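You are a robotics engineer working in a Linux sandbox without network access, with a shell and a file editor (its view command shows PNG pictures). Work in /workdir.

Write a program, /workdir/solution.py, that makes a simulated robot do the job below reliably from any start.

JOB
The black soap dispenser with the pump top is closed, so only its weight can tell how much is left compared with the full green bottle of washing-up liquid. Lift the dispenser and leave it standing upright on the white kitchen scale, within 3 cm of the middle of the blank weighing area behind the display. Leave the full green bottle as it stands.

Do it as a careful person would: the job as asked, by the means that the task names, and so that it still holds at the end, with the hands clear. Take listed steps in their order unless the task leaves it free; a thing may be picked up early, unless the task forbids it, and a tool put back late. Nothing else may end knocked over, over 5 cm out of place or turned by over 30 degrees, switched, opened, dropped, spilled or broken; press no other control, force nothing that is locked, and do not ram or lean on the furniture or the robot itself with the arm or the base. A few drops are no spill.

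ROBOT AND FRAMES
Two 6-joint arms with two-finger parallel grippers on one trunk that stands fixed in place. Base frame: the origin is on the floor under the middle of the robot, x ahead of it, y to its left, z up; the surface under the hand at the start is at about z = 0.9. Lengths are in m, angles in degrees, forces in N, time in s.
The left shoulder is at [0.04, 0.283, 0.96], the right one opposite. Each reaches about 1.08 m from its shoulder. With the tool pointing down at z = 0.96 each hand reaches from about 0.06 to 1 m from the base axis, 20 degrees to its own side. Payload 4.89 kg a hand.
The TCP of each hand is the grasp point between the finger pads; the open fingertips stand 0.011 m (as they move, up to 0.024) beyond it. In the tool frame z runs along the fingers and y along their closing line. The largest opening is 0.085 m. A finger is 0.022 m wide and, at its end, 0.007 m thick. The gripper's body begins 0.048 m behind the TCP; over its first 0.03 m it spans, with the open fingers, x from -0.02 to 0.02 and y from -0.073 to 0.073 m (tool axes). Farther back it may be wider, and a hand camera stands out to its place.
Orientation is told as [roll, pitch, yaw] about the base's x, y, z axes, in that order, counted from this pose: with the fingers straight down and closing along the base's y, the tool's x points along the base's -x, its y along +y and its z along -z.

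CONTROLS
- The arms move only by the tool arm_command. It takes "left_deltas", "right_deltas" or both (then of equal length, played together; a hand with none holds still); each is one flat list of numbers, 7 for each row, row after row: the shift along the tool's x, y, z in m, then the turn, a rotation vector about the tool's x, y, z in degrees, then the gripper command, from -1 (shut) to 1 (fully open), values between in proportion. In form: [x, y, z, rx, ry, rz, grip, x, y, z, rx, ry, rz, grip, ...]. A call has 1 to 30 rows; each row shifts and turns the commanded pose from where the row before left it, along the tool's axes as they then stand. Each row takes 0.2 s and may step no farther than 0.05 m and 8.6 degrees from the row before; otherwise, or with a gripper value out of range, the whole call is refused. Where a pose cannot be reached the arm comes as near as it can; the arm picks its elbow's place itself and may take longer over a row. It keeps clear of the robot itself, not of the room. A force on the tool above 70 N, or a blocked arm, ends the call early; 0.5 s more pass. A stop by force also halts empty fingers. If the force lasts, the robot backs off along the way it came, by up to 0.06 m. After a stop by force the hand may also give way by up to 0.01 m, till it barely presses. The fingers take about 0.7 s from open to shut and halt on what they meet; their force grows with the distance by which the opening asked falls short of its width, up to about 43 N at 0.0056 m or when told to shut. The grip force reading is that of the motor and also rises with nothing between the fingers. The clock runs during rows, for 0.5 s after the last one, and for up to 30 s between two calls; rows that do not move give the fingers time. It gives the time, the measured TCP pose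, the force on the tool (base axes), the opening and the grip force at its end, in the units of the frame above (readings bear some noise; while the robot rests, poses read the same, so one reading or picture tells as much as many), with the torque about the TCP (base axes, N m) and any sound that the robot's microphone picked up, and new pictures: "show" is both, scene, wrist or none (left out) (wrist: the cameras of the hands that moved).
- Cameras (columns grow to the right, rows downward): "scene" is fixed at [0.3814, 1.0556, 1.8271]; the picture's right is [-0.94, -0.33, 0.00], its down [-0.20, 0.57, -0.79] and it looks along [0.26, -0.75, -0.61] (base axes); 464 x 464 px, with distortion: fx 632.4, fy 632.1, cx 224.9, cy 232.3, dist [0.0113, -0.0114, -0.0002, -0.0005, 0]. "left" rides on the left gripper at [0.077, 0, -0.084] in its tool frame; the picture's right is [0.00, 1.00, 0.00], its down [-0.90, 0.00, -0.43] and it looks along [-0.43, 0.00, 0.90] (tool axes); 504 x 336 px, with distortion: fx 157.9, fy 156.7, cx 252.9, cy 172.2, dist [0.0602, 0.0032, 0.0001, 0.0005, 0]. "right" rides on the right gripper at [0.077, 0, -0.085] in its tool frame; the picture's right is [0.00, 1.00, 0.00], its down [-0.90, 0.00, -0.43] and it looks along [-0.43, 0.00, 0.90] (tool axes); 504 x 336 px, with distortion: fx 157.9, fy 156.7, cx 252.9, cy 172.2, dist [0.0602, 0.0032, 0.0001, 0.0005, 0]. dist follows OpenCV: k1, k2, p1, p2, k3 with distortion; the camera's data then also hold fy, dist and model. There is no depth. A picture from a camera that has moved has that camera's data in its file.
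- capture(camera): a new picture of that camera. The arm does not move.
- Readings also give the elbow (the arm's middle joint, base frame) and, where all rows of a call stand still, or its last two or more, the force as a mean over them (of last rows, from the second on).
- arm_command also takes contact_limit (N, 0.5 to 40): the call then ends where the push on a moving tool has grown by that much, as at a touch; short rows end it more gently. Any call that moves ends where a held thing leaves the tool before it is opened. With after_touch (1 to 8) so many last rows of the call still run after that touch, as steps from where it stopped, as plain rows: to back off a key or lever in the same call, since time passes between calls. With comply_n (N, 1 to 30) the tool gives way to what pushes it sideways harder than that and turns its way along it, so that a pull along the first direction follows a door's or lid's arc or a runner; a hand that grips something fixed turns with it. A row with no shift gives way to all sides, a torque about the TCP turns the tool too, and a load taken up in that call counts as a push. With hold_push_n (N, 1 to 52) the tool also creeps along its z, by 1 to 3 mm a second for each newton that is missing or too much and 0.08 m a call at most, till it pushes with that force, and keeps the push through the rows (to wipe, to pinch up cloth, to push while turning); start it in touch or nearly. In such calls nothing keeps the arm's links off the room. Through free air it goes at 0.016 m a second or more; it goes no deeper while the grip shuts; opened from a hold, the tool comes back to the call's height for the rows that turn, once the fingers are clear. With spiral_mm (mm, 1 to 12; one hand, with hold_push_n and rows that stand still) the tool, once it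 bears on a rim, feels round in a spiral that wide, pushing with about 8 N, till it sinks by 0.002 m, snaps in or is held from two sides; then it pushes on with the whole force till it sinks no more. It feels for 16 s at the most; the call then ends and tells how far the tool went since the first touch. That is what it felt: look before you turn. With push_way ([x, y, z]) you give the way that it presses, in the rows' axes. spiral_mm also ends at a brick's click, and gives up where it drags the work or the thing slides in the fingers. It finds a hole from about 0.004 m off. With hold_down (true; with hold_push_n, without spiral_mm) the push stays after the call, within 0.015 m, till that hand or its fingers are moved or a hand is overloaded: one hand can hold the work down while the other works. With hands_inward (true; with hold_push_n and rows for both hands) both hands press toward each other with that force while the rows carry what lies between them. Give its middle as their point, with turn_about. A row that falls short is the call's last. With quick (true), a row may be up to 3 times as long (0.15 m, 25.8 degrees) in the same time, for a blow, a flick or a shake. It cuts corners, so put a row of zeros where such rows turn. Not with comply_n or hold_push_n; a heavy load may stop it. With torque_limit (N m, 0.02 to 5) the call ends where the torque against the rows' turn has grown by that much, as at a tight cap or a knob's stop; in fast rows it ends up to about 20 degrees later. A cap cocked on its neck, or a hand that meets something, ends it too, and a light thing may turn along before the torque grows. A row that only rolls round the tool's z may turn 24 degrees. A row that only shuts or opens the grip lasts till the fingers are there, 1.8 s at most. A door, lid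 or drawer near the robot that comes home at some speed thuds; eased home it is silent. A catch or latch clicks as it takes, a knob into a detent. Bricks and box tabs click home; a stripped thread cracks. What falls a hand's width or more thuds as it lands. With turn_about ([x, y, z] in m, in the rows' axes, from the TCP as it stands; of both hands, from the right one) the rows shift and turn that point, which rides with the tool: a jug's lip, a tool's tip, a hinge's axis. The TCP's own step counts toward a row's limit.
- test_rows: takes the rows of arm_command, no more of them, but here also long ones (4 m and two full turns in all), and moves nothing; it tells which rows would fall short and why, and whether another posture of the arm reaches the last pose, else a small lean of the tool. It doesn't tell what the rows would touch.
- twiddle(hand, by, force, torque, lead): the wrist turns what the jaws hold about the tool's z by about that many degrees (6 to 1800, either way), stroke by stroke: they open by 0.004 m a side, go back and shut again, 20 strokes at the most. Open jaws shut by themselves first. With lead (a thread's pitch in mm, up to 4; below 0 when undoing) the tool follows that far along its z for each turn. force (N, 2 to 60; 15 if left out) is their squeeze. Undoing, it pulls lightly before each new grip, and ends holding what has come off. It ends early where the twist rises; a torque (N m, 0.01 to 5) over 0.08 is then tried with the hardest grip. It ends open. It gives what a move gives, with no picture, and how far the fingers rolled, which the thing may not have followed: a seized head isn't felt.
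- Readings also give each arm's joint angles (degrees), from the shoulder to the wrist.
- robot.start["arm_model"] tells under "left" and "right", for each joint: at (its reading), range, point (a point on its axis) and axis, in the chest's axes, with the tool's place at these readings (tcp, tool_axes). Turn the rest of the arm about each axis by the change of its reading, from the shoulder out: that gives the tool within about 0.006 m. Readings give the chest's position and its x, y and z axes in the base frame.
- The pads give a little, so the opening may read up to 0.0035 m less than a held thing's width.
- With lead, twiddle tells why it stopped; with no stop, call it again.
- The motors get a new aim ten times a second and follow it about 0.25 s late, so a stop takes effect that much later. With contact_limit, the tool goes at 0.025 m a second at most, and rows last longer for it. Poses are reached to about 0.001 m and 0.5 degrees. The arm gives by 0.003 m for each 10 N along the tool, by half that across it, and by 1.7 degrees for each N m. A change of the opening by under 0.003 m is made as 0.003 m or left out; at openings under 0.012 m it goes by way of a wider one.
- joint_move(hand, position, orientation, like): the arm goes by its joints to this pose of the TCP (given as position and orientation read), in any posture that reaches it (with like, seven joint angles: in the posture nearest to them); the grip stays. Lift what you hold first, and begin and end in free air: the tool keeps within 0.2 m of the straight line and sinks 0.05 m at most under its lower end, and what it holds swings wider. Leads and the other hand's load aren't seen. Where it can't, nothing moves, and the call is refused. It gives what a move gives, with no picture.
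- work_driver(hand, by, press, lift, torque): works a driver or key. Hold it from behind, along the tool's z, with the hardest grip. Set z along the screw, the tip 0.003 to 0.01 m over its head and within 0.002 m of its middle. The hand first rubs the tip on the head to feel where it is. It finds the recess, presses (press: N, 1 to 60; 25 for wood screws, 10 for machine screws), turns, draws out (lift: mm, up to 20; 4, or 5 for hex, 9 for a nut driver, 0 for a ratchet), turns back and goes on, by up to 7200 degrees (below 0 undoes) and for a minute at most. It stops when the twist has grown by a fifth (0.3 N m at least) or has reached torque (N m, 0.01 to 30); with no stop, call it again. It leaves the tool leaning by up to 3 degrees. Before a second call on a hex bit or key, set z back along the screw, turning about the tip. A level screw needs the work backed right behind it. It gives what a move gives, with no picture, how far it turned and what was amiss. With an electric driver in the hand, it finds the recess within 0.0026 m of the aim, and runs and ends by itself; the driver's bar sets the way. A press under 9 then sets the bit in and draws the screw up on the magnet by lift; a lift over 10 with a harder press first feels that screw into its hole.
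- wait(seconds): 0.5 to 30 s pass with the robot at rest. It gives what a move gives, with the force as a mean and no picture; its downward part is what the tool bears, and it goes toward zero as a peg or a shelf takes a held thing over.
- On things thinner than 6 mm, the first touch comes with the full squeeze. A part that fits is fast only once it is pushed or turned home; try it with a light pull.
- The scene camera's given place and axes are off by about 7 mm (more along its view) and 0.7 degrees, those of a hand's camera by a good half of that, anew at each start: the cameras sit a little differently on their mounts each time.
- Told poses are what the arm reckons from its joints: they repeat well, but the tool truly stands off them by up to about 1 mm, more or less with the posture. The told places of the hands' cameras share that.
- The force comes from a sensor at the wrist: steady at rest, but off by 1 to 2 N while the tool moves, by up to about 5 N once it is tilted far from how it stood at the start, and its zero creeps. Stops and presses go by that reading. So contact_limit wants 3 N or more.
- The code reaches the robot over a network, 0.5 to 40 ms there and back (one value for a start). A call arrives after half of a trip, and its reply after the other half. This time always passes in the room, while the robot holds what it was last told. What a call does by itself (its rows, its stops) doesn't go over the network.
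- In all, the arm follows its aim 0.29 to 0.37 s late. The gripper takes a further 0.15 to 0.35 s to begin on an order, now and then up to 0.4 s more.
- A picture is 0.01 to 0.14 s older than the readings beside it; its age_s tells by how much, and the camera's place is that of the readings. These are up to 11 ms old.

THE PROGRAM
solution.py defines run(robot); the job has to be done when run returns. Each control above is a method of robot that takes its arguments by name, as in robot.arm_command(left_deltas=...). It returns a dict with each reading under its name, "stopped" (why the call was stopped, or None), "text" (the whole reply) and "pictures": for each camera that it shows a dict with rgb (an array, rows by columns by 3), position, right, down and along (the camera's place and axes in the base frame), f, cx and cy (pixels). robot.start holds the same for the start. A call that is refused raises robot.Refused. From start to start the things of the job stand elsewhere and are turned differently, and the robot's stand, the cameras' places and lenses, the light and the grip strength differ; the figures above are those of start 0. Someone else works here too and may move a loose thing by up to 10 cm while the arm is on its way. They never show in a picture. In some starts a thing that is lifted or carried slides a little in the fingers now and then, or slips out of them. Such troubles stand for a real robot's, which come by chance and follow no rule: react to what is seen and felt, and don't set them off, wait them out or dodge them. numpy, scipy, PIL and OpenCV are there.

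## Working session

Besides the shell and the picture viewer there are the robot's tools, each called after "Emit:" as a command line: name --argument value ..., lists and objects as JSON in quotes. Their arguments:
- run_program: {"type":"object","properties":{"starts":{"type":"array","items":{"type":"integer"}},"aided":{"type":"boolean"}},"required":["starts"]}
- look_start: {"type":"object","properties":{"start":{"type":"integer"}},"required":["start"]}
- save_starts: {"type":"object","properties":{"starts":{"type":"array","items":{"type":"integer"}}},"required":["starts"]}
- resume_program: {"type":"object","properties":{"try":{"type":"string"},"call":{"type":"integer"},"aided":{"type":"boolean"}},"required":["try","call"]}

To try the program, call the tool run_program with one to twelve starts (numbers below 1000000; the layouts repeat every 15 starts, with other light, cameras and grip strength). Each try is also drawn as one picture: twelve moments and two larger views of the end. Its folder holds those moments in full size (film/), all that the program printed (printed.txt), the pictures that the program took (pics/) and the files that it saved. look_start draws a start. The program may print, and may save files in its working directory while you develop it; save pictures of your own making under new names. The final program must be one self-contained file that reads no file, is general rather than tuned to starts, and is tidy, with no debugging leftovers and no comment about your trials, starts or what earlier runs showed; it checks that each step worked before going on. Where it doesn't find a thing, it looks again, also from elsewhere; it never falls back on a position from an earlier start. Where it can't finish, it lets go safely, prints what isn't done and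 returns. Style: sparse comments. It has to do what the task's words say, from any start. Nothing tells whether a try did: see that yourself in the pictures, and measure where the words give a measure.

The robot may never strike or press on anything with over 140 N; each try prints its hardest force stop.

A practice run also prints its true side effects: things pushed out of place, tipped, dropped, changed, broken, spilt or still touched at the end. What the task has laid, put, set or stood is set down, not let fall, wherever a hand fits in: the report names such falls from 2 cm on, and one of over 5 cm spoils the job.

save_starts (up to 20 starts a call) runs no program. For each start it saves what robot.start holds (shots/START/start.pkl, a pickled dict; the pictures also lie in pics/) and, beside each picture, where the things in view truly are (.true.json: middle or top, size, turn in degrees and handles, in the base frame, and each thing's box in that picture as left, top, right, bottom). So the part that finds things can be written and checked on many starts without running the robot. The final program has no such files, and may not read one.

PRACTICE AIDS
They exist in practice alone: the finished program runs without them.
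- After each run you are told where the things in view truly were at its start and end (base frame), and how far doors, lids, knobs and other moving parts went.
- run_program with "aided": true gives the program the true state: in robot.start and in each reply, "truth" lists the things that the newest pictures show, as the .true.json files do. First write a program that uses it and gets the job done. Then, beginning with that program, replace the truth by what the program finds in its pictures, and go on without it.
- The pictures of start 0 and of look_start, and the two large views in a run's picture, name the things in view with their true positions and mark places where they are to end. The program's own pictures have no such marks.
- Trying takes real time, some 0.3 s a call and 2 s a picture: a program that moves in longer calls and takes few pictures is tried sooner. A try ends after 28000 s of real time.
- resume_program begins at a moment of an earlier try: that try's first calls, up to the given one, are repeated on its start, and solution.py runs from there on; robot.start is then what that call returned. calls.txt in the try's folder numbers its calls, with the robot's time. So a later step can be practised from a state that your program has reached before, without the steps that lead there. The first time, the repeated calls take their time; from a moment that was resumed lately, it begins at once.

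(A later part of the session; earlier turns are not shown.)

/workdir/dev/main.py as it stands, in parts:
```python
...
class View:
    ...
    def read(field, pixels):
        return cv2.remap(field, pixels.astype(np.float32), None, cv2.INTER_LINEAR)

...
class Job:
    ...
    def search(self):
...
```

```bash
cd /workdir; cat runs/008_start18/say.txt | cut -c1-210; for s in 2 3; do echo == $s; grep -v '^   arm' runs/008_start$s/say.txt | cut -c1-170; done
```

```text
survey
   arm_c 3.1 [0.4803, -0.1193, 1.1705] F [-0.1, -0.1, 0.3] op 0.0851 [21, 1, 0, 85, 86, 90, 21]  
   joint 8.1 [0.4797, -0.12, 1.1201] F [-0.2, -1.2, 1.3] op 0.0851 [35, -2, 0, 105, -10, -122, 13]  
   arm_c 9.0 [0.4796, -0.12, 1.12] F [0.0, -0.6, 1.4] op 0.0851 [35, -1, 0, 105, -10, -123, 14]  
MOUNT [ 0.0067  0.0047 -0.0005]
   arm_c 11.4 [0.4866, 0.0428, 1.1393] F [-0.1, 0.1, 2.0] op 0.0851 [37, 21, 0, 64, -55, -94, 5]  
search
   arm_c 13.5 [0.4797, -0.1205, 1.1196] F [-0.5, -1.2, 1.6] op 0.0851 [35, -2, 0, 105, -10, -123, 14]  
PLAN [ 0.8221 -0.1053  0.968 ] (-3, (0, 4)) cruet None
   arm_c 16.4 [0.6229, -0.0958, 1.1201] F [-0.7, -1.5, 2.0] op 0.0851 [28, 16, 0, 82, -20, -117, 14]  
   arm_c 17.6 [0.623, -0.096, 1.0288] F [-0.2, -1.6, 1.5] op 0.0851 [29, 18, 0, 103, 19, -121, 6]  
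LOOK (array([ 0.8223, -0.1082,  0.968 ,  0.    ,  0.    ]), 'err [ 0. -0. -0.] true [ 0.822 -0.108  0.961] tilt 0') [0.87, 0.39, 0.38, 0.35] 
LOOK (array([ 0.8227, -0.1083,  0.968 ,  0.    ,  0.    ]), 'err [ 1. -0. -0.] true [ 0.822 -0.108  0.961] tilt 0') [0.87, 0.38, 0.36, 0.32] 
SCALE [ 0.5895  0.122  -0.375 ] [0.59, 0.12, 0.909]
grasp
PLAN [ 0.8227 -0.1083  0.968 ] (-3, (0, 4)) cruet [ 0.8899 -0.2577  0.9   ]
   arm_c 20.8 [0.6222, -0.0986, 1.0275] F [-0.1, -1.3, 1.1] op 0.0851 [29, 17, 0, 103, 18, -121, 6]  
   arm_c 22.6 [0.7236, -0.1033, 0.9883] F [-0.2, -1.5, 1.4] op 0.0851 [24, 29, 0, 96, 31, -116, 2]  
LOOK (array([ 0.8227, -0.1081,  0.968 ,  0.    ,  0.    ]), 'err [ 1. -0. -0.] true [ 0.822 -0.108  0.961] tilt 0') [0.91, 0.36] 
   arm_c 24.0 [0.7723, -0.1061, 0.9674] F [-0.6, -1.4, 1.3] op 0.0851 [21, 35, 0, 90, 31, -114, 2]  
LOOK (array([ 0.8221, -0.1083,  0.968 ,  0.    ,  0.    ]), 'err [ 0. -0. -0.] true [ 0.822 -0.108  0.961] tilt 0') [0.88, 0.37, 0.16, 0.16] 
   arm_c 26.7 [0.8202, -0.1075, 0.968] F [-0.9, -1.7, 1.3] op 0.0851 [19, 39, 0, 82, 27, -112, 2]  
LOOK (array([ 0.8217, -0.1081,  0.968 ,  0.    ,  0.    ]), 'err [-0. -0. -0.] true [ 0.822 -0.108  0.961] tilt 0') [0.72, 0.27, 0.24, 0.14] 
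   arm_c 28.9 [0.82, -0.1077, 0.9682] F [-1.2, -1.9, 1.6] op 0.0733 [19, 39, 0, 82, 27, -112, 2]  
HOLD [-0. -0.  2.  4.  0.] err [-0.  1. -0.] true [ 0.822 -0.108  0.961] tilt 0 [0.74]
carry
SCALE [ 0.5895  0.122  -0.375 ] [0.59, 0.12, 0.909]
PLAN [0.6075 0.1219 0.986 ] (20, (0, 4)) cruet [ 0.8899 -0.2577  0.9   ]
   arm_c 30.6 [0.8197, -0.1066, 0.9863] F [0.3, -1.6, -3.2] op 0.0733 [19, 38, 0, 81, 25, -112, 1]  
HOLD [ 1. -1.  2.  5.  1.] err [-0.  1.  1.] true [ 0.822 -0.107  0.979] tilt 1 [0.75]
   arm_c 32.2 [0.7898, -0.0743, 0.985] F [-0.2, -1.6, -2.8] op 0.0733 [22, 36, 0, 84, 25, -112, 1]  
HOLD [ 0. -0.  2.  4.  0.] err [-1.  0. -0.] true [ 0.792 -0.074  0.978] tilt 1 [0.72]
   arm_c 33.8 [0.759, -0.0413, 0.9861] F [0.0, -1.7, -2.6] op 0.0733 [25, 35, 0, 87, 27, -112, 1]  
HOLD [-0.  0.  2.  4. -0.] err [ 0. -0. -0.] true [ 0.761 -0.041  0.979] tilt 1 [0.68]
   arm_c 35.2 [0.759, -0.0426, 1.0047] F [0.0, -1.7, -2.7] op 0.0733 [25, 34, 0, 86, 26, -112, 2]  
HOLD [ 0. -0.  2.  4.  0.] err [-0.  0. -0.] true [ 0.761 -0.042  0.998] tilt 1 [0.72]
   arm_c 36.8 [0.7287, -0.01, 1.0035] F [-0.6, -1.5, -2.0] op 0.0733 [28, 32, 0, 88, 26, -111, 2]  
HOLD [0. 0. 1. 4. 0.] err [-2.  0. -0.] true [ 0.731 -0.01   0.997] tilt 0 [0.66]
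   arm_c 38.3 [0.698, 0.0233, 1.0042] F [-0.5, -1.0, -2.1] op 0.0733 [31, 32, 0, 89, 27, -111, 2]  
HOLD [ 1. -0.  2.  4.  0.] err [-1.  0.  1.] true [0.7   0.024 0.997] tilt 0 [0.64]
   arm_c 39.9 [0.6675, 0.0554, 1.0039] F [-0.7, -0.9, -1.8] op 0.0733 [35, 31, 0, 90, 27, -112, 2]  
HOLD [ 1.  0.  2.  5. -0.] err [-1. -0.  0.] true [0.67  0.056 0.997] tilt 0 [0.6]
   arm_c 41.3 [0.6469, 0.0768, 1.0033] F [-0.6, -0.8, -1.4] op 0.0729 [37, 31, 0, 91, 26, -111, 2]  
HOLD [-2. -0.  1.  5. -2.] err [-1.  0.  0.] true [0.649 0.077 0.994] tilt 2 [0.62]
   arm_c 42.7 [0.6277, 0.0981, 1.0058] F [-0.5, -0.4, -1.5] op 0.0729 [39, 30, 0, 91, 26, -111, 4]  
HOLD [-1.  0.  1.  6. -2.] err [-0. -1.  0.] true [0.629 0.099 0.997] tilt 0 [0.62]
   arm_c 44.3 [0.6061, 0.1214, 1.0057] F [-0.9, -0.9, -1.9] op 0.0729 [41, 30, 0, 90, 24, -112, 5]  
HOLD [-2. -0.  2.  5. -2.] err [-0.  0. -0.] true [0.608 0.122 0.997] tilt 1 [0.62]
SCALE [ 0.5895  0.122  -0.375 ] [0.59, 0.12, 0.909]
set_down
   arm_c 45.9 [0.6069, 0.1208, 0.9944] F [-0.8, -0.2, -1.2] op 0.0729 [41, 31, 0, 91, 26, -111, 5]  
   arm_c 48.0 [0.6059, 0.1212, 0.9882] F [-0.7, -0.9, 0.2] op 0.0729 [41, 32, 0, 91, 27, -111, 5] stopped in row 8 (right hand): the force on the tool changed by as much as was asked; the commanded pose now lie
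let_go
   arm_c 49.3 [0.6059, 0.1212, 0.9883] F [-0.9, -1.0, 2.9] op 0.0847 [41, 32, 0, 91, 27, -111, 5]  
   arm_c 50.7 [0.5332, 0.0941, 0.9918] F [-0.7, -0.2, 2.8] op 0.0847 [44, 24, 0, 102, 31, -114, 5]  
   arm_c 52.0 [0.4685, 0.0709, 1.0453] F [-0.7, -0.3, 2.7] op 0.0847 [48, 14, 0, 104, 17, -118, 5]  
LOOK (array([0.609 , 0.1237, 0.986 , 0.    , 0.    ]), 'err [ 3.  3. -0.] true [0.606 0.121 0.979] tilt 0') [0.68, 0.67, 0.31, 0.27] 
LOOK (array([0.6089, 0.1236, 0.986 , 0.    , 0.    ]), 'err [ 3.  3. -0.] true [0.606 0.121 0.979] tilt 0') [0.69, 0.3, 0.26, 0.26] 
SCALE [ 0.5895  0.122  -0.375 ] [0.59, 0.12, 0.909]
let_go
   arm_c 54.8 [0.4696, 0.0705, 1.0463] F [-1.0, -0.8, 2.8] op 0.0847 [48, 14, 0, 104, 17, -118, 5]  
   arm_c 55.8 [0.4694, 0.0713, 1.12] F [-0.6, -0.7, 2.4] op 0.0847 [47, 14, 0, 85, -19, -114, 12]  
== 2
survey
   joint 7.9 [0.48, -0.12, 1.12] F [1.0, -3.6, -1.9] op 0.0852 [35, -1, 0, 105, -11, -123, 14]  
MOUNT [ 0.0065 -0.0013 -0.0009]
search
PLAN [ 0.6818 -0.0421  0.968 ] (6, (0, 4)) cruet None
LOOK (array([ 0.6843, -0.044 ,  0.968 ,  0.    ,  0.    ]), 'err [ 1. -0. -0.] true [ 0.683 -0.044  0.961] tilt 0') [0.68, 0.43, 0.43, 0.37] 
LOOK (array([ 0.6847, -0.0443,  0.968 ,  0.    ,  0.    ]), 'err [ 2. -0. -0.] true [ 0.683 -0.044  0.961] tilt 0') [0.7, 0.42, 0.39, 0.37] 
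SCALE [0.5705 0.2165 0.    ] [0.57, 0.217, 0.909]
grasp
PLAN [ 0.6847 -0.0443  0.968 ] (6, (0, 4)) cruet [ 0.8522 -0.155   0.9   ]
LOOK (array([ 0.6822, -0.044 ,  0.968 ,  0.    ,  0.    ]), 'err [-1. -0. -0.] true [ 0.683 -0.044  0.961] tilt 0') [0.77, 0.77, 0.1] 
LOOK (array([ 0.6844, -0.044 ,  0.968 ,  0.    ,  0.    ]), 'err [ 1.  0. -0.] true [ 0.683 -0.044  0.961] tilt 0') [0.73, 0.32, 0.31] 
LOOK (array([ 0.6843, -0.0451,  0.968 ,  0.    ,  0.    ]), 'err [ 1. -1. -0.] true [ 0.683 -0.044  0.961] tilt 0') [0.56, 0.3, 0.28, 0.19] 
HOLD [2. 0. 0. 0. 1.] err [-1. -0.  2.] true [ 0.683 -0.044  0.961] tilt 0 [0.6]
carry
SCALE [0.5705 0.2165 0.    ] [0.57, 0.217, 0.909]
PLAN [0.5885 0.2165 0.986 ] (25, (0, 4)) cruet [ 0.8522 -0.155   0.9   ]
HOLD [ 2.  0.  2. -2.  1.] err [ 0. -0.  1.] true [ 0.683 -0.042  0.978] tilt 1 [0.62]
HOLD [1. 0. 1. 0. 1.] err [-1. -0.  1.] true [ 0.67  -0.005  0.976] tilt 1 [0.65]
HOLD [0. 0. 2. 1. 0.] err [ 0. -0.  0.] true [0.657 0.032 0.978] tilt 1 [0.61]
HOLD [ 2. -1.  2. -2.  2.] err [-1.  1.  1.] true [0.644 0.069 0.979] tilt 1 [0.61]
HOLD [ 2. -0.  1. -2.  1.] err [-1.  0.  2.] true [0.644 0.07  0.996] tilt 2 [0.6]
HOLD [ 2. -1.  2. -2.  2.] err [-0.  2.  1.] true [0.632 0.107 0.994] tilt 1 [0.57]
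HOLD [-1. -1.  4. -2. -2.] err [2. 1. 1.] true [0.618 0.144 0.994] tilt 3 [0.58]
HOLD [-6. -0.  3. -1. -2.] err [ 1.  1. -4.] true [0.607 0.179 0.995] tilt 1 [0.59]
HOLD [-2. -0. -1.  4. -2.] err [-2.  0.  0.] true [0.592 0.217 1.001] tilt 1 [0.57]
SCALE [0.5705 0.2165 0.    ] [0.57, 0.217, 0.909]
set_down
let_go
LOOK (array([0.593 , 0.2177, 0.986 , 0.    , 0.    ]), 'err [ 2.  1. -0.] true [0.591 0.217 0.979] tilt 0') [0.72, 0.39, 0.23, 0.23] 
LOOK (array([0.5935, 0.2175, 0.986 , 0.    , 0.    ]), 'err [ 3.  1. -0.] true [0.591 0.217 0.979] tilt 0') [0.7, 0.32, 0.24, 0.2] 
SCALE [0.5705 0.2165 0.    ] [0.57, 0.217, 0.909]
let_go
== 3
survey
   joint 8.2 [0.4802, -0.1202, 1.1198] F [-2.0, 1.0, -1.9] op 0.0851 [35, -2, 0, 105, -10, -123, 13]  
MOUNT [-0.0005 -0.0024  0.0023]
search
PLAN [ 0.8249 -0.1082  0.968 ] (-3, (0, 4)) cruet None
LOOK (array([ 0.8246, -0.1088,  0.968 ,  0.    ,  0.    ]), 'err [ 3. -1. -0.] true [ 0.822 -0.108  0.961] tilt 0') [0.79, 0.48, 0.4, 0.37] 
LOOK (array([ 0.8259, -0.109 ,  0.968 ,  0.    ,  0.    ]), 'err [ 4. -1. -0.] true [ 0.822 -0.108  0.961] tilt 0') [0.87, 0.48, 0.35, 0.35] 
SCALE [0.5925 0.1215 0.375 ] [0.59, 0.12, 0.909]
grasp
PLAN [ 0.8259 -0.109   0.968 ] (-3, (0, 4)) cruet [ 0.8856 -0.2554  0.9   ]
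LOOK (array([ 0.822 , -0.1086,  0.968 ,  0.    ,  0.    ]), 'err [ 0. -1. -0.] true [ 0.822 -0.108  0.961] tilt 0') [0.82, 0.8, 0.19] 
LOOK (array([ 0.8229, -0.1088,  0.968 ,  0.    ,  0.    ]), 'err [ 1. -1. -0.] true [ 0.822 -0.108  0.961] tilt 0') [0.77, 0.24, 0.23] 
LOOK (array([ 0.8225, -0.109 ,  0.968 ,  0.    ,  0.    ]), 'err [ 1. -1. -0.] true [ 0.822 -0.108  0.961] tilt 0') [0.74, 0.25, 0.19] 
HOLD [0. 0. 2. 5. 0.] err [ 1. -1. -0.] true [ 0.822 -0.108  0.961] tilt 0 [0.72]
carry
SCALE [0.5925 0.1215 0.375 ] [0.59, 0.12, 0.909]
PLAN [0.6105 0.1216 0.986 ] (20, (0, 4)) cruet [ 0.8856 -0.2554  0.9   ]
HOLD [0. 0. 2. 4. 0.] err [ 0. -0. -1.] true [ 0.823 -0.108  0.979] tilt 1 [0.74]
HOLD [ 1. -0.  3.  4. -0.] err [ 1. -0.  1.] true [ 0.792 -0.075  0.979] tilt 0 [0.71]
HOLD [ 1.  1.  3.  3. -0.] err [ 2. -1.  0.] true [ 0.761 -0.043  0.979] tilt 1 [0.65]
HOLD [1. 0. 2. 3. 0.] err [-0. -0.  0.] true [ 0.762 -0.043  0.997] tilt 1 [0.72]
HOLD [1. 0. 2. 3. 0.] err [-0. -1. -0.] true [ 0.731 -0.009  0.997] tilt 0 [0.67]
HOLD [ 1. -0.  3.  2. -1.] err [1. 0. 0.] true [0.702 0.023 0.997] tilt 0 [0.68]
HOLD [ 1.  0.  2.  3. -0.] err [ 0. -0.  1.] true [0.672 0.056 0.997] tilt 1 [0.66]
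HOLD [ 1.  0.  2.  2. -0.] err [ 1. -1.  0.] true [0.641 0.089 0.996] tilt 1 [0.63]
HOLD [ 1.  0.  3.  2. -0.] err [ 1. -1.  0.] true [0.613 0.124 0.997] tilt 1 [0.59]
SCALE [0.5925 0.1215 0.375 ] [0.59, 0.12, 0.909]
set_down
let_go
LOOK (array([0.6153, 0.1241, 0.986 , 0.    , 0.    ]), 'err [ 4.  1. -0.] true [0.611 0.123 0.979] tilt 0') [0.75, 0.3, 0.27, 0.25] 
LOOK (array([0.6157, 0.124 , 0.986 , 0.    , 0.    ]), 'err [ 5.  1. -0.] true [0.611 0.123 0.979] tilt 0') [0.72, 0.28, 0.27, 0.25] 
SCALE [0.5925 0.1215 0.375 ] [0.59, 0.12, 0.909]
let_go
```

View /workdir/runs/008_start18/film.png

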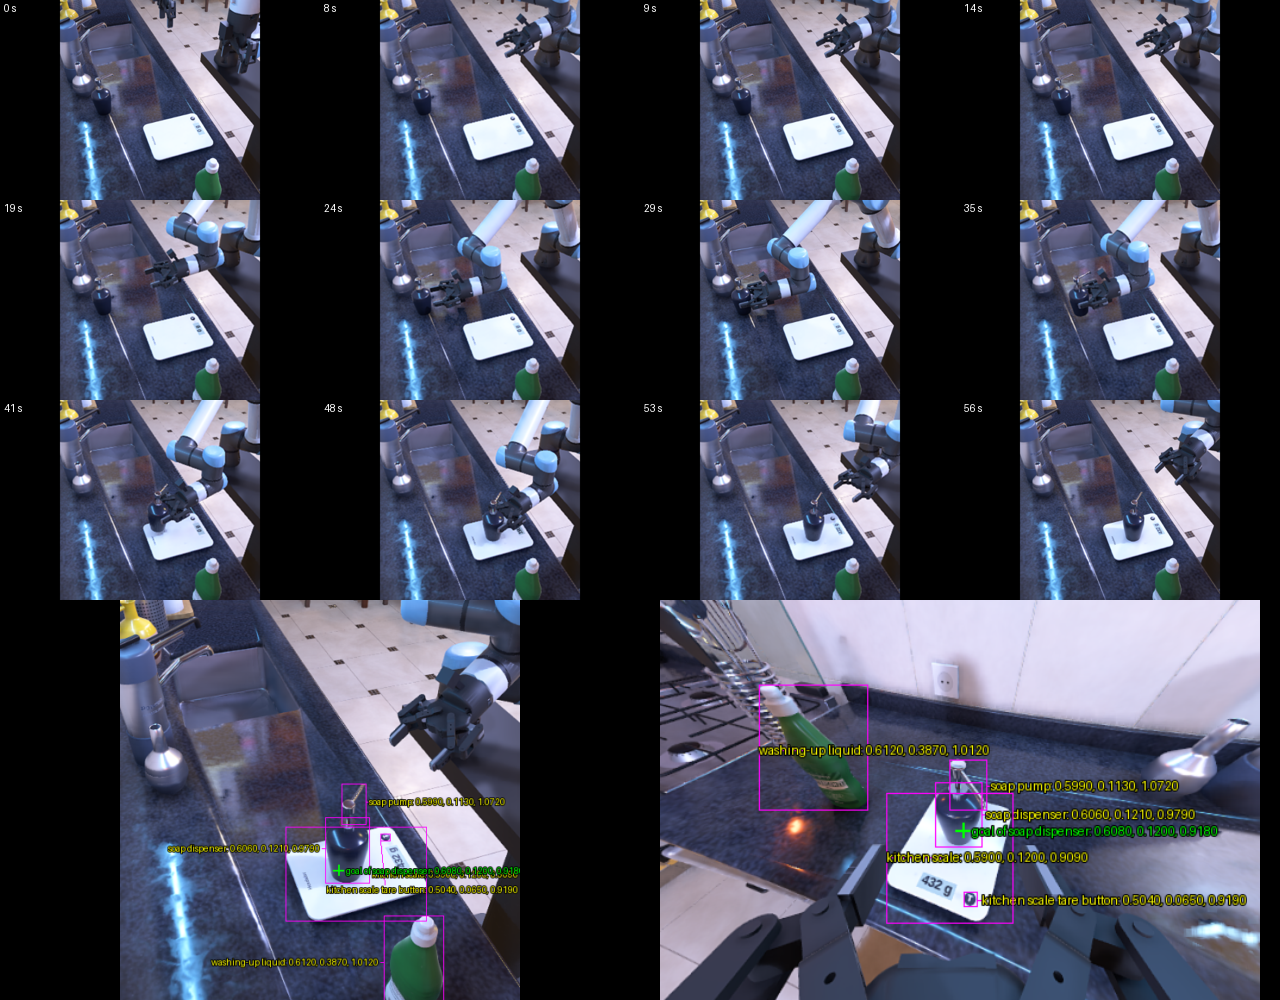

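```bash
cd /workdir/dev; cat > summ2.py <<'E'
import pickle,sys,glob,numpy as np,re
for run in sorted(glob.glob(f'/workdir/runs/{sys.argv[1]}*'),key=lambda r:int(r.split('start')[1])):
    log=pickle.load(open(run+'/log.pkl','rb')); T=log[-1][2]; d=T['soap dispenser']
    e=(np.array(d['centre'])-T['kitchen scale pan']['top']-[0,0,0.061])*1e3
    ev=[]; prev=None; held=False
    for tag,r,T in log:
        c=np.array(T['soap dispenser']['centre']) if 'soap dispenser' in T else None
        if tag in('check_hold',): held=True
        if c is not None and prev is not None and not held and np.linalg.norm(c-prev)>0.004: ev.append(f"mv{((c-prev)[:2]*1e3).round()}t{T['soap dispenser']['tilt']}@{np.linalg.norm((prev-r['right_position'])[:2]):.2f}")
        prev=c
    say=open(run+'/say.txt').read().split('\n')
    tr=[l[8:70] for l in say if l.startswith('TROUBLE')]
    looks=[float(re.search(r"\) \[([\d.]+)",l).group(1)) for l in say if l.startswith('LOOK (')]
    holds=[(float(l.split('[')[-1].strip(']').split(',')[-1]),float(l.split('[')[1].split()[0])) for l in say if l.startswith('HOLD [')]
    t=[l.split()[1] for l in say if l.startswith('   arm')][-1]
    print(run.split('/')[-1][4:],'err',e.round(),'tilt',d['tilt'],'t',t,'look',min(looks,default=0),'hold',np.min(holds,axis=0) if holds else None,*ev,tr or '')
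E
```

```text
(no output)
```

Emit:
run_program --starts '[100,101,102,103,104,105,106,107,108,109,110,111]' --aided true

```text
start 100: the program ran to its end; ended at 55 s after 67 calls; force stops 0; side effects: none; picture: runs/009_start100/film.png
truly, at the start (base frame, m): soap dispenser middle [0.818, -0.071, 0.961], turned 101.0 degrees; kitchen scale pan top [0.654, 0.17, 0.918], turned -90.0 degrees; washing-up liquid middle [0.592, 0.532, 1.012], turned 147.0 degrees; kitchen scale tare button middle [0.55, 0.115, 0.919], slid to -0.0 (shut 0.0, open 0.002); kitchen scale middle [0.636, 0.17, 0.909], turned -90.0 degrees; soap pump middle [0.829, -0.069, 1.054], slid to -0.0 (shut 0.0, open 0.018)
truly, at the end (base frame, m): soap dispenser middle [0.659, 0.171, 0.979], turned 120.0 degrees; kitchen scale pan top [0.654, 0.17, 0.918], turned -90.0 degrees; washing-up liquid middle [0.592, 0.532, 1.012], turned 147.0 degrees; soap pump middle [0.668, 0.177, 1.072], slid to -0.0 (shut 0.0, open 0.018); kitchen scale tare button middle [0.55, 0.115, 0.919], slid to -0.0 (shut 0.0, open 0.002); kitchen scale middle [0.636, 0.17, 0.909], turned -90.0 degrees
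truly, parts that move: kitchen scale tare button slides from 0 (shut) to 2 (open) mm: -0 at the start, -0 to -0 on the way, -0 at the end; soap pump slides from 0 (shut) to 18 (open) mm: -0 at the start, -0 to -0 on the way, -0 at the end; water filter lever turns from 0 (shut) to 80 (open) degrees: 0 at the start, 0 to 0 on the way, 0 at the end; wide top drawer slides from 0 (shut) to 400 (open) mm: 0 at the start, 0 to 0 on the way, 0 at the end
The dispenser stands on the middle of the scale's weighing area.

start 101: the program ran to its end; ended at 60 s after 71 calls; force stops 0; side effects: none; picture: runs/009_start101/film.png
truly, at the start (base frame, m): soap dispenser middle [0.864, -0.084, 0.961], turned -70.0 degrees; kitchen scale pan top [0.588, 0.182, 0.918], turned -90.0 degrees; washing-up liquid middle [0.548, 0.376, 1.012], turned 168.0 degrees; kitchen scale middle [0.57, 0.182, 0.909], turned -90.0 degrees; kitchen scale tare button middle [0.484, 0.127, 0.919], slid to -0.0 (shut 0.0, open 0.002); soap pump middle [0.854, -0.088, 1.054], slid to -0.0 (shut 0.0, open 0.018); oil cruet middle [0.865, -0.192, 0.977], turned -90.0 degrees; serving spoon middle [0.674, 0.632, 1.066], turned -119.0 degrees; nylon turner middle [0.657, 0.663, 1.035], turned -179.0 degrees
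truly, at the end (base frame, m): soap dispenser middle [0.591, 0.187, 0.979], turned -44.0 degrees; kitchen scale pan top [0.588, 0.182, 0.918], turned -90.0 degrees; washing-up liquid middle [0.548, 0.376, 1.012], turned 168.0 degrees; soap pump middle [0.584, 0.179, 1.072], slid to -0.0 (shut 0.0, open 0.018); kitchen scale tare button middle [0.484, 0.127, 0.919], slid to -0.0 (shut 0.0, open 0.002); kitchen scale middle [0.57, 0.182, 0.909], turned -90.0 degrees; serving spoon middle [0.674, 0.632, 1.066], turned -119.0 degrees
truly, parts that move: kitchen scale tare button slides from 0 (shut) to 2 (open) mm: -0 at the start, -0 to -0 on the way, -0 at the end; soap pump slides from 0 (shut) to 18 (open) mm: -0 at the start, -0 to -0 on the way, -0 at the end; water filter lever turns from 0 (shut) to 80 (open) degrees: 0 at the start, 0 to 0 on the way, 0 at the end; wide top drawer slides from 0 (shut) to 400 (open) mm: 0 at the start, 0 to 0 on the way, 0 at the end
The dispenser stands on the middle of the scale's weighing area.

start 102: the program ran to its end; ended at 61 s after 73 calls; force stops 0; side effects: none; picture: runs/009_start102/film.png
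truly, at the start (base frame, m): soap dispenser middle [0.982, -0.2, 0.961], turned -32.0 degrees; kitchen scale pan top [0.638, 0.039, 0.918], turned -90.0 degrees; washing-up liquid middle [0.631, 0.418, 1.012], turned 162.0 degrees; kitchen scale tare button middle [0.534, -0.016, 0.919], slid to -0.0 (shut 0.0, open 0.002); kitchen scale middle [0.62, 0.039, 0.909], turned -90.0 degrees
truly, at the end (base frame, m): soap dispenser middle [0.64, 0.037, 0.979], turned -7.0 degrees; kitchen scale pan top [0.638, 0.039, 0.918], turned -90.0 degrees; washing-up liquid middle [0.631, 0.418, 1.012], turned 162.0 degrees; soap pump middle [0.639, 0.026, 1.072], slid to -0.0 (shut 0.0, open 0.018); kitchen scale tare button middle [0.534, -0.016, 0.919], slid to -0.0 (shut 0.0, open 0.002); kitchen scale middle [0.62, 0.039, 0.909], turned -90.0 degrees; serving spoon middle [0.724, 0.582, 1.066], turned -119.0 degrees
truly, parts that move: kitchen scale tare button slides from 0 (shut) to 2 (open) mm: -0 at the start, -0 to -0 on the way, -0 at the end; soap pump slides from 0 (shut) to 18 (open) mm: -0 at the start, -0 to -0 on the way, -0 at the end; water filter lever turns from 0 (shut) to 80 (open) degrees: 0 at the start, 0 to 0 on the way, 0 at the end; wide top drawer slides from 0 (shut) to 400 (open) mm: 0 at the start, 0 to 0 on the way, 0 at the end
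The dispenser stands on the middle of the scale's weighing area.

start 103: the program ran to its end; ended at 69 s after 83 calls; force stops 0; side effects: none; picture: runs/009_start103/film.png
truly, at the start (base frame, m): soap dispenser middle [0.911, -0.081, 0.961], turned -2.0 degrees; kitchen scale pan top [0.606, 0.12, 0.918], turned -90.0 degrees; washing-up liquid middle [0.611, 0.451, 1.012], turned 21.0 degrees; kitchen scale middle [0.588, 0.12, 0.909], turned -90.0 degrees; kitchen scale tare button middle [0.502, 0.065, 0.919], slid to -0.0 (shut 0.0, open 0.002); water filter lever middle [0.901, -0.39, 1.183], turned to 0.0 degrees (shut 0.0, open 80.0); soap pump middle [0.911, -0.092, 1.054], slid to -0.0 (shut 0.0, open 0.018); oil cruet middle [0.883, -0.254, 0.977], turned -90.0 degrees
truly, at the end (base frame, m): soap dispenser middle [0.609, 0.122, 0.979], turned 16.0 degrees; kitchen scale pan top [0.606, 0.12, 0.918], turned -90.0 degrees; washing-up liquid middle [0.611, 0.451, 1.012], turned 21.0 degrees; soap pump middle [0.612, 0.111, 1.072], slid to -0.0 (shut 0.0, open 0.018); kitchen scale tare button middle [0.502, 0.065, 0.919], slid to -0.0 (shut 0.0, open 0.002); kitchen scale middle [0.588, 0.12, 0.909], turned -90.0 degrees
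truly, parts that move: kitchen scale tare button slides from 0 (shut) to 2 (open) mm: -0 at the start, -0 to -0 on the way, -0 at the end; water filter lever turns from 0 (shut) to 80 (open) degrees: 0 at the start, 0 to 0 on the way, 0 at the end; soap pump slides from 0 (shut) to 18 (open) mm: -0 at the start, -0 to -0 on the way, -0 at the end; wide top drawer slides from 0 (shut) to 400 (open) mm: 0 at the start, 0 to 0 on the way, 0 at the end
Looking again: the dispenser is not where it was.
The dispenser stands on the middle of the scale's weighing area.

start 104: the program ran to its end; ended at 55 s after 65 calls; force stops 0; side effects: none; picture: runs/009_start104/film.png
truly, at the start (base frame, m): soap dispenser middle [0.748, -0.129, 0.961], turned -169.0 degrees; kitchen scale pan top [0.638, 0.087, 0.918], turned -90.0 degrees; washing-up liquid middle [0.646, 0.453, 1.012], turned 97.0 degrees; soap pump middle [0.746, -0.118, 1.054], slid to -0.0 (shut 0.0, open 0.018); kitchen scale tare button middle [0.534, 0.032, 0.919], slid to -0.0 (shut 0.0, open 0.002); kitchen scale middle [0.62, 0.087, 0.909], turned -90.0 degrees; water filter lever middle [0.901, -0.39, 1.183], turned to 0.0 degrees (shut 0.0, open 80.0)
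truly, at the end (base frame, m): soap dispenser middle [0.642, 0.087, 0.979], turned -151.0 degrees; kitchen scale pan top [0.638, 0.087, 0.918], turned -90.0 degrees; washing-up liquid middle [0.646, 0.453, 1.012], turned 97.0 degrees; soap pump middle [0.637, 0.097, 1.072], slid to -0.0 (shut 0.0, open 0.018); kitchen scale tare button middle [0.534, 0.032, 0.919], slid to -0.0 (shut 0.0, open 0.002); kitchen scale middle [0.62, 0.087, 0.909], turned -90.0 degrees
truly, parts that move: soap pump slides from 0 (shut) to 18 (open) mm: -0 at the start, -0 to -0 on the way, -0 at the end; kitchen scale tare button slides from 0 (shut) to 2 (open) mm: -0 at the start, -0 to -0 on the way, -0 at the end; water filter lever turns from 0 (shut) to 80 (open) degrees: 0 at the start, 0 to 0 on the way, 0 at the end; wide top drawer slides from 0 (shut) to 400 (open) mm: 0 at the start, 0 to 0 on the way, 0 at the end
The dispenser stands on the middle of the scale's weighing area.

start 105: the program ran to its end; ended at 60 s after 71 calls; force stops 0; side effects: none; picture: runs/009_start105/film.png
truly, at the start (base frame, m): soap dispenser middle [0.948, -0.128, 0.961], turned -154.0 degrees; kitchen scale pan top [0.638, 0.107, 0.918], turned -90.0 degrees; washing-up liquid middle [0.597, 0.414, 1.012], turned -67.0 degrees; kitchen scale tare button middle [0.534, 0.052, 0.919], slid to -0.0 (shut 0.0, open 0.002); kitchen scale middle [0.62, 0.107, 0.909], turned -90.0 degrees
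truly, at the end (base frame, m): soap dispenser middle [0.641, 0.11, 0.979], turned -133.0 degrees; kitchen scale pan top [0.638, 0.107, 0.918], turned -90.0 degrees; washing-up liquid middle [0.597, 0.414, 1.012], turned -67.0 degrees; soap pump middle [0.633, 0.117, 1.072], slid to -0.0 (shut 0.0, open 0.018); kitchen scale tare button middle [0.534, 0.052, 0.919], slid to -0.0 (shut 0.0, open 0.002); kitchen scale middle [0.62, 0.107, 0.909], turned -90.0 degrees; serving spoon middle [0.724, 0.583, 1.066], turned -118.0 degrees
truly, parts that move: kitchen scale tare button slides from 0 (shut) to 2 (open) mm: -0 at the start, -0 to -0 on the way, -0 at the end; soap pump slides from 0 (shut) to 18 (open) mm: -0 at the start, -0 to -0 on the way, -0 at the end; water filter lever turns from 0 (shut) to 80 (open) degrees: 0 at the start, 0 to 0 on the way, 0 at the end; wide top drawer slides from 0 (shut) to 400 (open) mm: 0 at the start, 0 to 0 on the way, 0 at the end
The dispenser stands on the middle of the scale's weighing area.

start 106: the program ran to its end; ended at 65 s after 77 calls; force stops 0; side effects: none; picture: runs/009_start106/film.png
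truly, at the start (base frame, m): soap dispenser middle [0.932, -0.128, 0.961], turned 112.0 degrees; kitchen scale pan top [0.638, 0.089, 0.918], turned -90.0 degrees; washing-up liquid middle [0.607, 0.463, 1.012], turned 119.0 degrees; kitchen scale tare button middle [0.534, 0.034, 0.919], slid to -0.0 (shut 0.0, open 0.002); kitchen scale middle [0.62, 0.089, 0.909], turned -90.0 degrees; water filter lever middle [0.901, -0.39, 1.183], turned to 0.0 degrees (shut 0.0, open 80.0)
truly, at the end (base frame, m): soap dispenser middle [0.642, 0.092, 0.979], turned 121.0 degrees; kitchen scale pan top [0.638, 0.089, 0.918], turned -90.0 degrees; washing-up liquid middle [0.607, 0.463, 1.012], turned 119.0 degrees; soap pump middle [0.652, 0.098, 1.072], slid to -0.0 (shut 0.0, open 0.018); kitchen scale tare button middle [0.534, 0.034, 0.919], slid to -0.0 (shut 0.0, open 0.002); kitchen scale middle [0.62, 0.089, 0.909], turned -90.0 degrees
truly, parts that move: kitchen scale tare button slides from 0 (shut) to 2 (open) mm: -0 at the start, -0 to -0 on the way, -0 at the end; water filter lever turns from 0 (shut) to 80 (open) degrees: 0 at the start, 0 to 0 on the way, 0 at the end; soap pump slides from 0 (shut) to 18 (open) mm: -0 at the start, -0 to -0 on the way, -0 at the end; wide top drawer slides from 0 (shut) to 400 (open) mm: 0 at the start, 0 to 0 on the way, 0 at the end
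Looking again: the dispenser is not where it was.
The dispenser stands on the middle of the scale's weighing area.

start 107: the program ran to its end; ended at 55 s after 67 calls; force stops 0; side effects: none; picture: runs/009_start107/film.png
truly, at the start (base frame, m): soap dispenser middle [0.683, -0.044, 0.961], turned -96.0 degrees; kitchen scale pan top [0.588, 0.217, 0.918], turned -90.0 degrees; washing-up liquid middle [0.559, 0.53, 1.012], turned 90.0 degrees; soap pump middle [0.672, -0.043, 1.054], slid to -0.0 (shut 0.0, open 0.018); kitchen scale middle [0.57, 0.217, 0.909], turned -90.0 degrees; kitchen scale tare button middle [0.484, 0.162, 0.919], slid to -0.0 (shut 0.0, open 0.002); water filter lever middle [0.851, -0.34, 1.183], turned to 0.0 degrees (shut 0.0, open 80.0); oil cruet middle [0.865, -0.157, 0.977], turned -90.0 degrees; serving spoon middle [0.674, 0.683, 1.066], turned -118.0 degrees; nylon turner middle [0.657, 0.713, 1.035], turned -179.0 degrees; whisk middle [0.728, 0.705, 1.084], turned -14.0 degrees
truly, at the end (base frame, m): soap dispenser middle [0.592, 0.218, 0.979], turned -78.0 degrees; washing-up liquid middle [0.559, 0.53, 1.012], turned 90.0 degrees; soap pump middle [0.581, 0.216, 1.072], slid to -0.0 (shut 0.0, open 0.018); kitchen scale tare button middle [0.484, 0.162, 0.919], slid to -0.0 (shut 0.0, open 0.002); kitchen scale middle [0.57, 0.217, 0.909], turned -90.0 degrees
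truly, parts that move: soap pump slides from 0 (shut) to 18 (open) mm: -0 at the start, -0 to -0 on the way, -0 at the end; kitchen scale tare button slides from 0 (shut) to 2 (open) mm: -0 at the start, -0 to -0 on the way, -0 at the end; water filter lever turns from 0 (shut) to 80 (open) degrees: 0 at the start, 0 to 0 on the way, 0 at the end; wide top drawer slides from 0 (shut) to 400 (open) mm: 0 at the start, 0 to 0 on the way, 0 at the end
The dispenser stands on the middle of the scale's weighing area.

start 108: the program ran to its end; ended at 78 s after 95 calls; force stops 0; side effects: none; picture: runs/009_start108/film.png
truly, at the start (base frame, m): soap dispenser middle [0.822, -0.108, 0.961], turned -68.0 degrees; kitchen scale pan top [0.608, 0.12, 0.918], turned -90.0 degrees; washing-up liquid middle [0.612, 0.387, 1.012], turned -82.0 degrees; kitchen scale middle [0.59, 0.12, 0.909], turned -90.0 degrees; kitchen scale tare button middle [0.504, 0.065, 0.919], slid to -0.0 (shut 0.0, open 0.002); soap pump middle [0.812, -0.112, 1.054], slid to -0.0 (shut 0.0, open 0.018)
truly, at the end (base frame, m): soap dispenser middle [0.606, 0.126, 0.979], turned -55.0 degrees; washing-up liquid middle [0.612, 0.387, 1.012], turned -82.0 degrees; soap pump middle [0.597, 0.12, 1.072], slid to -0.0 (shut 0.0, open 0.018); kitchen scale tare button middle [0.504, 0.065, 0.919], slid to -0.0 (shut 0.0, open 0.002); kitchen scale middle [0.59, 0.12, 0.909], turned -90.0 degrees
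truly, parts that move: kitchen scale tare button slides from 0 (shut) to 2 (open) mm: -0 at the start, -0 to -0 on the way, -0 at the end; soap pump slides from 0 (shut) to 18 (open) mm: -0 at the start, -0 to -0 on the way, -0 at the end; water filter lever turns from 0 (shut) to 80 (open) degrees: 0 at the start, 0 to 0 on the way, 0 at the end; wide top drawer slides from 0 (shut) to 400 (open) mm: 0 at the start, 0 to 0 on the way, 0 at the end
Looking again: the dispenser has slid in the fingers.
The dispenser stands on the middle of the scale's weighing area.

start 109: the program ran to its end; ended at 57 s after 69 calls; force stops 0; side effects: none; picture: runs/009_start109/film.png
truly, at the start (base frame, m): soap dispenser middle [0.908, -0.075, 0.961], turned 125.0 degrees; kitchen scale pan top [0.688, 0.186, 0.918], turned -90.0 degrees; washing-up liquid middle [0.682, 0.361, 1.012], turned -14.0 degrees; kitchen scale tare button middle [0.584, 0.131, 0.919], slid to -0.0 (shut 0.0, open 0.002); kitchen scale middle [0.67, 0.186, 0.909], turned -90.0 degrees; soap pump middle [0.917, -0.069, 1.054], slid to -0.0 (shut 0.0, open 0.018)
truly, at the end (base frame, m): soap dispenser middle [0.696, 0.187, 0.979], turned 147.0 degrees; kitchen scale pan top [0.688, 0.186, 0.918], turned -90.0 degrees; washing-up liquid middle [0.682, 0.361, 1.012], turned -14.0 degrees; soap pump middle [0.702, 0.196, 1.072], slid to -0.0 (shut 0.0, open 0.018); kitchen scale tare button middle [0.584, 0.131, 0.919], slid to -0.0 (shut 0.0, open 0.002); kitchen scale middle [0.67, 0.186, 0.909], turned -90.0 degrees
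truly, parts that move: kitchen scale tare button slides from 0 (shut) to 2 (open) mm: -0 at the start, -0 to -0 on the way, -0 at the end; soap pump slides from 0 (shut) to 18 (open) mm: -0 at the start, -0 to -0 on the way, -0 at the end; water filter lever turns from 0 (shut) to 80 (open) degrees: 0 at the start, 0 to 0 on the way, 0 at the end; wide top drawer slides from 0 (shut) to 400 (open) mm: 0 at the start, 0 to 0 on the way, 0 at the end
The dispenser stands on the middle of the scale's weighing area.

start 110: the program ran to its end; ended at 57 s after 71 calls; force stops 0; side effects: none; picture: runs/009_start110/film.png
truly, at the start (base frame, m): soap dispenser middle [0.935, -0.09, 0.961], turned -87.0 degrees; kitchen scale pan top [0.638, 0.175, 0.918], turned -90.0 degrees; washing-up liquid middle [0.635, 0.513, 1.012], turned 35.0 degrees; kitchen scale tare button middle [0.534, 0.12, 0.919], slid to -0.0 (shut 0.0, open 0.002); kitchen scale middle [0.62, 0.175, 0.909], turned -90.0 degrees; soap pump middle [0.924, -0.091, 1.054], slid to -0.0 (shut 0.0, open 0.018); oil cruet middle [0.915, -0.199, 0.977], turned -90.0 degrees; water filter lever middle [0.901, -0.39, 1.183], turned to 0.0 degrees (shut 0.0, open 80.0)
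truly, at the end (base frame, m): soap dispenser middle [0.642, 0.175, 0.979], turned -62.0 degrees; kitchen scale pan top [0.638, 0.175, 0.918], turned -90.0 degrees; washing-up liquid middle [0.635, 0.513, 1.012], turned 35.0 degrees; soap pump middle [0.633, 0.169, 1.072], slid to -0.0 (shut 0.0, open 0.018); kitchen scale tare button middle [0.534, 0.12, 0.919], slid to -0.0 (shut 0.0, open 0.002); kitchen scale middle [0.62, 0.175, 0.909], turned -90.0 degrees
truly, parts that move: kitchen scale tare button slides from 0 (shut) to 2 (open) mm: -0 at the start, -0 to -0 on the way, -0 at the end; soap pump slides from 0 (shut) to 18 (open) mm: -0 at the start, -0 to -0 on the way, -0 at the end; water filter lever turns from 0 (shut) to 80 (open) degrees: 0 at the start, 0 to 0 on the way, 0 at the end; wide top drawer slides from 0 (shut) to 400 (open) mm: 0 at the start, 0 to 0 on the way, 0 at the end
The dispenser stands on the middle of the scale's weighing area.

start 111: the program ran to its end; ended at 59 s after 71 calls; force stops 0; side effects: none; picture: runs/009_start111/film.png
truly, at the start (base frame, m): soap dispenser middle [0.899, -0.151, 0.961], turned -108.0 degrees; kitchen scale pan top [0.604, 0.07, 0.918], turned -90.0 degrees; washing-up liquid middle [0.61, 0.353, 1.012], turned -32.0 degrees; soap pump middle [0.888, -0.148, 1.054], slid to -0.0 (shut 0.0, open 0.018); kitchen scale tare button middle [0.5, 0.015, 0.919], slid to -0.0 (shut 0.0, open 0.002); water filter lever middle [0.901, -0.44, 1.183], turned to 0.0 degrees (shut 0.0, open 80.0); oil cruet middle [0.881, -0.304, 0.977], turned -90.0 degrees; kitchen scale middle [0.586, 0.07, 0.909], turned -90.0 degrees
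truly, at the end (base frame, m): soap dispenser middle [0.609, 0.071, 0.979], turned -83.0 degrees; kitchen scale pan top [0.604, 0.07, 0.918], turned -90.0 degrees; washing-up liquid middle [0.61, 0.353, 1.012], turned -32.0 degrees; soap pump middle [0.598, 0.07, 1.072], slid to -0.0 (shut 0.0, open 0.018); kitchen scale tare button middle [0.5, 0.015, 0.919], slid to -0.0 (shut 0.0, open 0.002); kitchen scale middle [0.586, 0.07, 0.909], turned -90.0 degrees; serving spoon middle [0.724, 0.582, 1.066], turned -119.0 degrees
truly, parts that move: soap pump slides from 0 (shut) to 18 (open) mm: -0 at the start, -0 to -0 on the way, -0 at the end; kitchen scale tare button slides from 0 (shut) to 2 (open) mm: -0 at the start, -0 to -0 on the way, -0 at the end; water filter lever turns from 0 (shut) to 80 (open) degrees: 0 at the start, 0 to 0 on the way, 0 at the end; wide top drawer slides from 0 (shut) to 400 (open) mm: 0 at the start, 0 to 0 on the way, 0 at the end
The dispenser stands on the middle of the scale's weighing area.
```

```bash
cd /workdir/dev; python summ2.py 009
```

```text
start100 err [ 5.  1. -0.] tilt 0 t 54.9 look 0.74 hold [ 0.65 -1.  ] 
start101 err [ 3.  5. -0.] tilt 0 t 60.2 look 0.75 hold [0.69 0.  ] 
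start102 err [ 2. -2. -0.] tilt 0 t 61.2 look 0.59 hold [ 0.61 -3.  ] 
start103 err [ 3.  2. -0.] tilt 0 t 68.6 look 0.58 hold [ 0.65 -1.  ] mv[56. 29.]t0@0.10 mv[7. 2.]t0@0.26 ['grasp the dispenser is not where it was']
start104 err [ 4.  0. -0.] tilt 0 t 55.4 look 0.61 hold [0.66 0.  ] 
start105 err [ 3.  3. -0.] tilt 0 t 59.5 look 0.73 hold [ 0.59 -0.  ] 
start106 err [ 4.  3. -0.] tilt 0 t 64.8 look 0.78 hold [0.73 1.  ] mv[-16.  61.]t6@0.10 mv[-6. 27.]t0@0.19 ['grasp the dispenser is not where it was']
start107 err [ 4.  1. -0.] tilt 0 t 54.7 look 0.64 hold [0.63 0.  ] 
start108 err [-2.  6. -0.] tilt 0 t 77.7 look 0.7 hold [  0.63 -20.  ] ['check_hold the dispenser has slid in the fingers']
start109 err [ 8.  1. -0.] tilt 0 t 57.0 look 0.79 hold [0.73 1.  ] 
start110 err [ 4.  0. -0.] tilt 0 t 57.0 look 0.65 hold [0.73 2.  ] 
start111 err [ 5.  1. -0.] tilt 0 t 58.7 look 0.66 hold [0.68 1.  ] 
```

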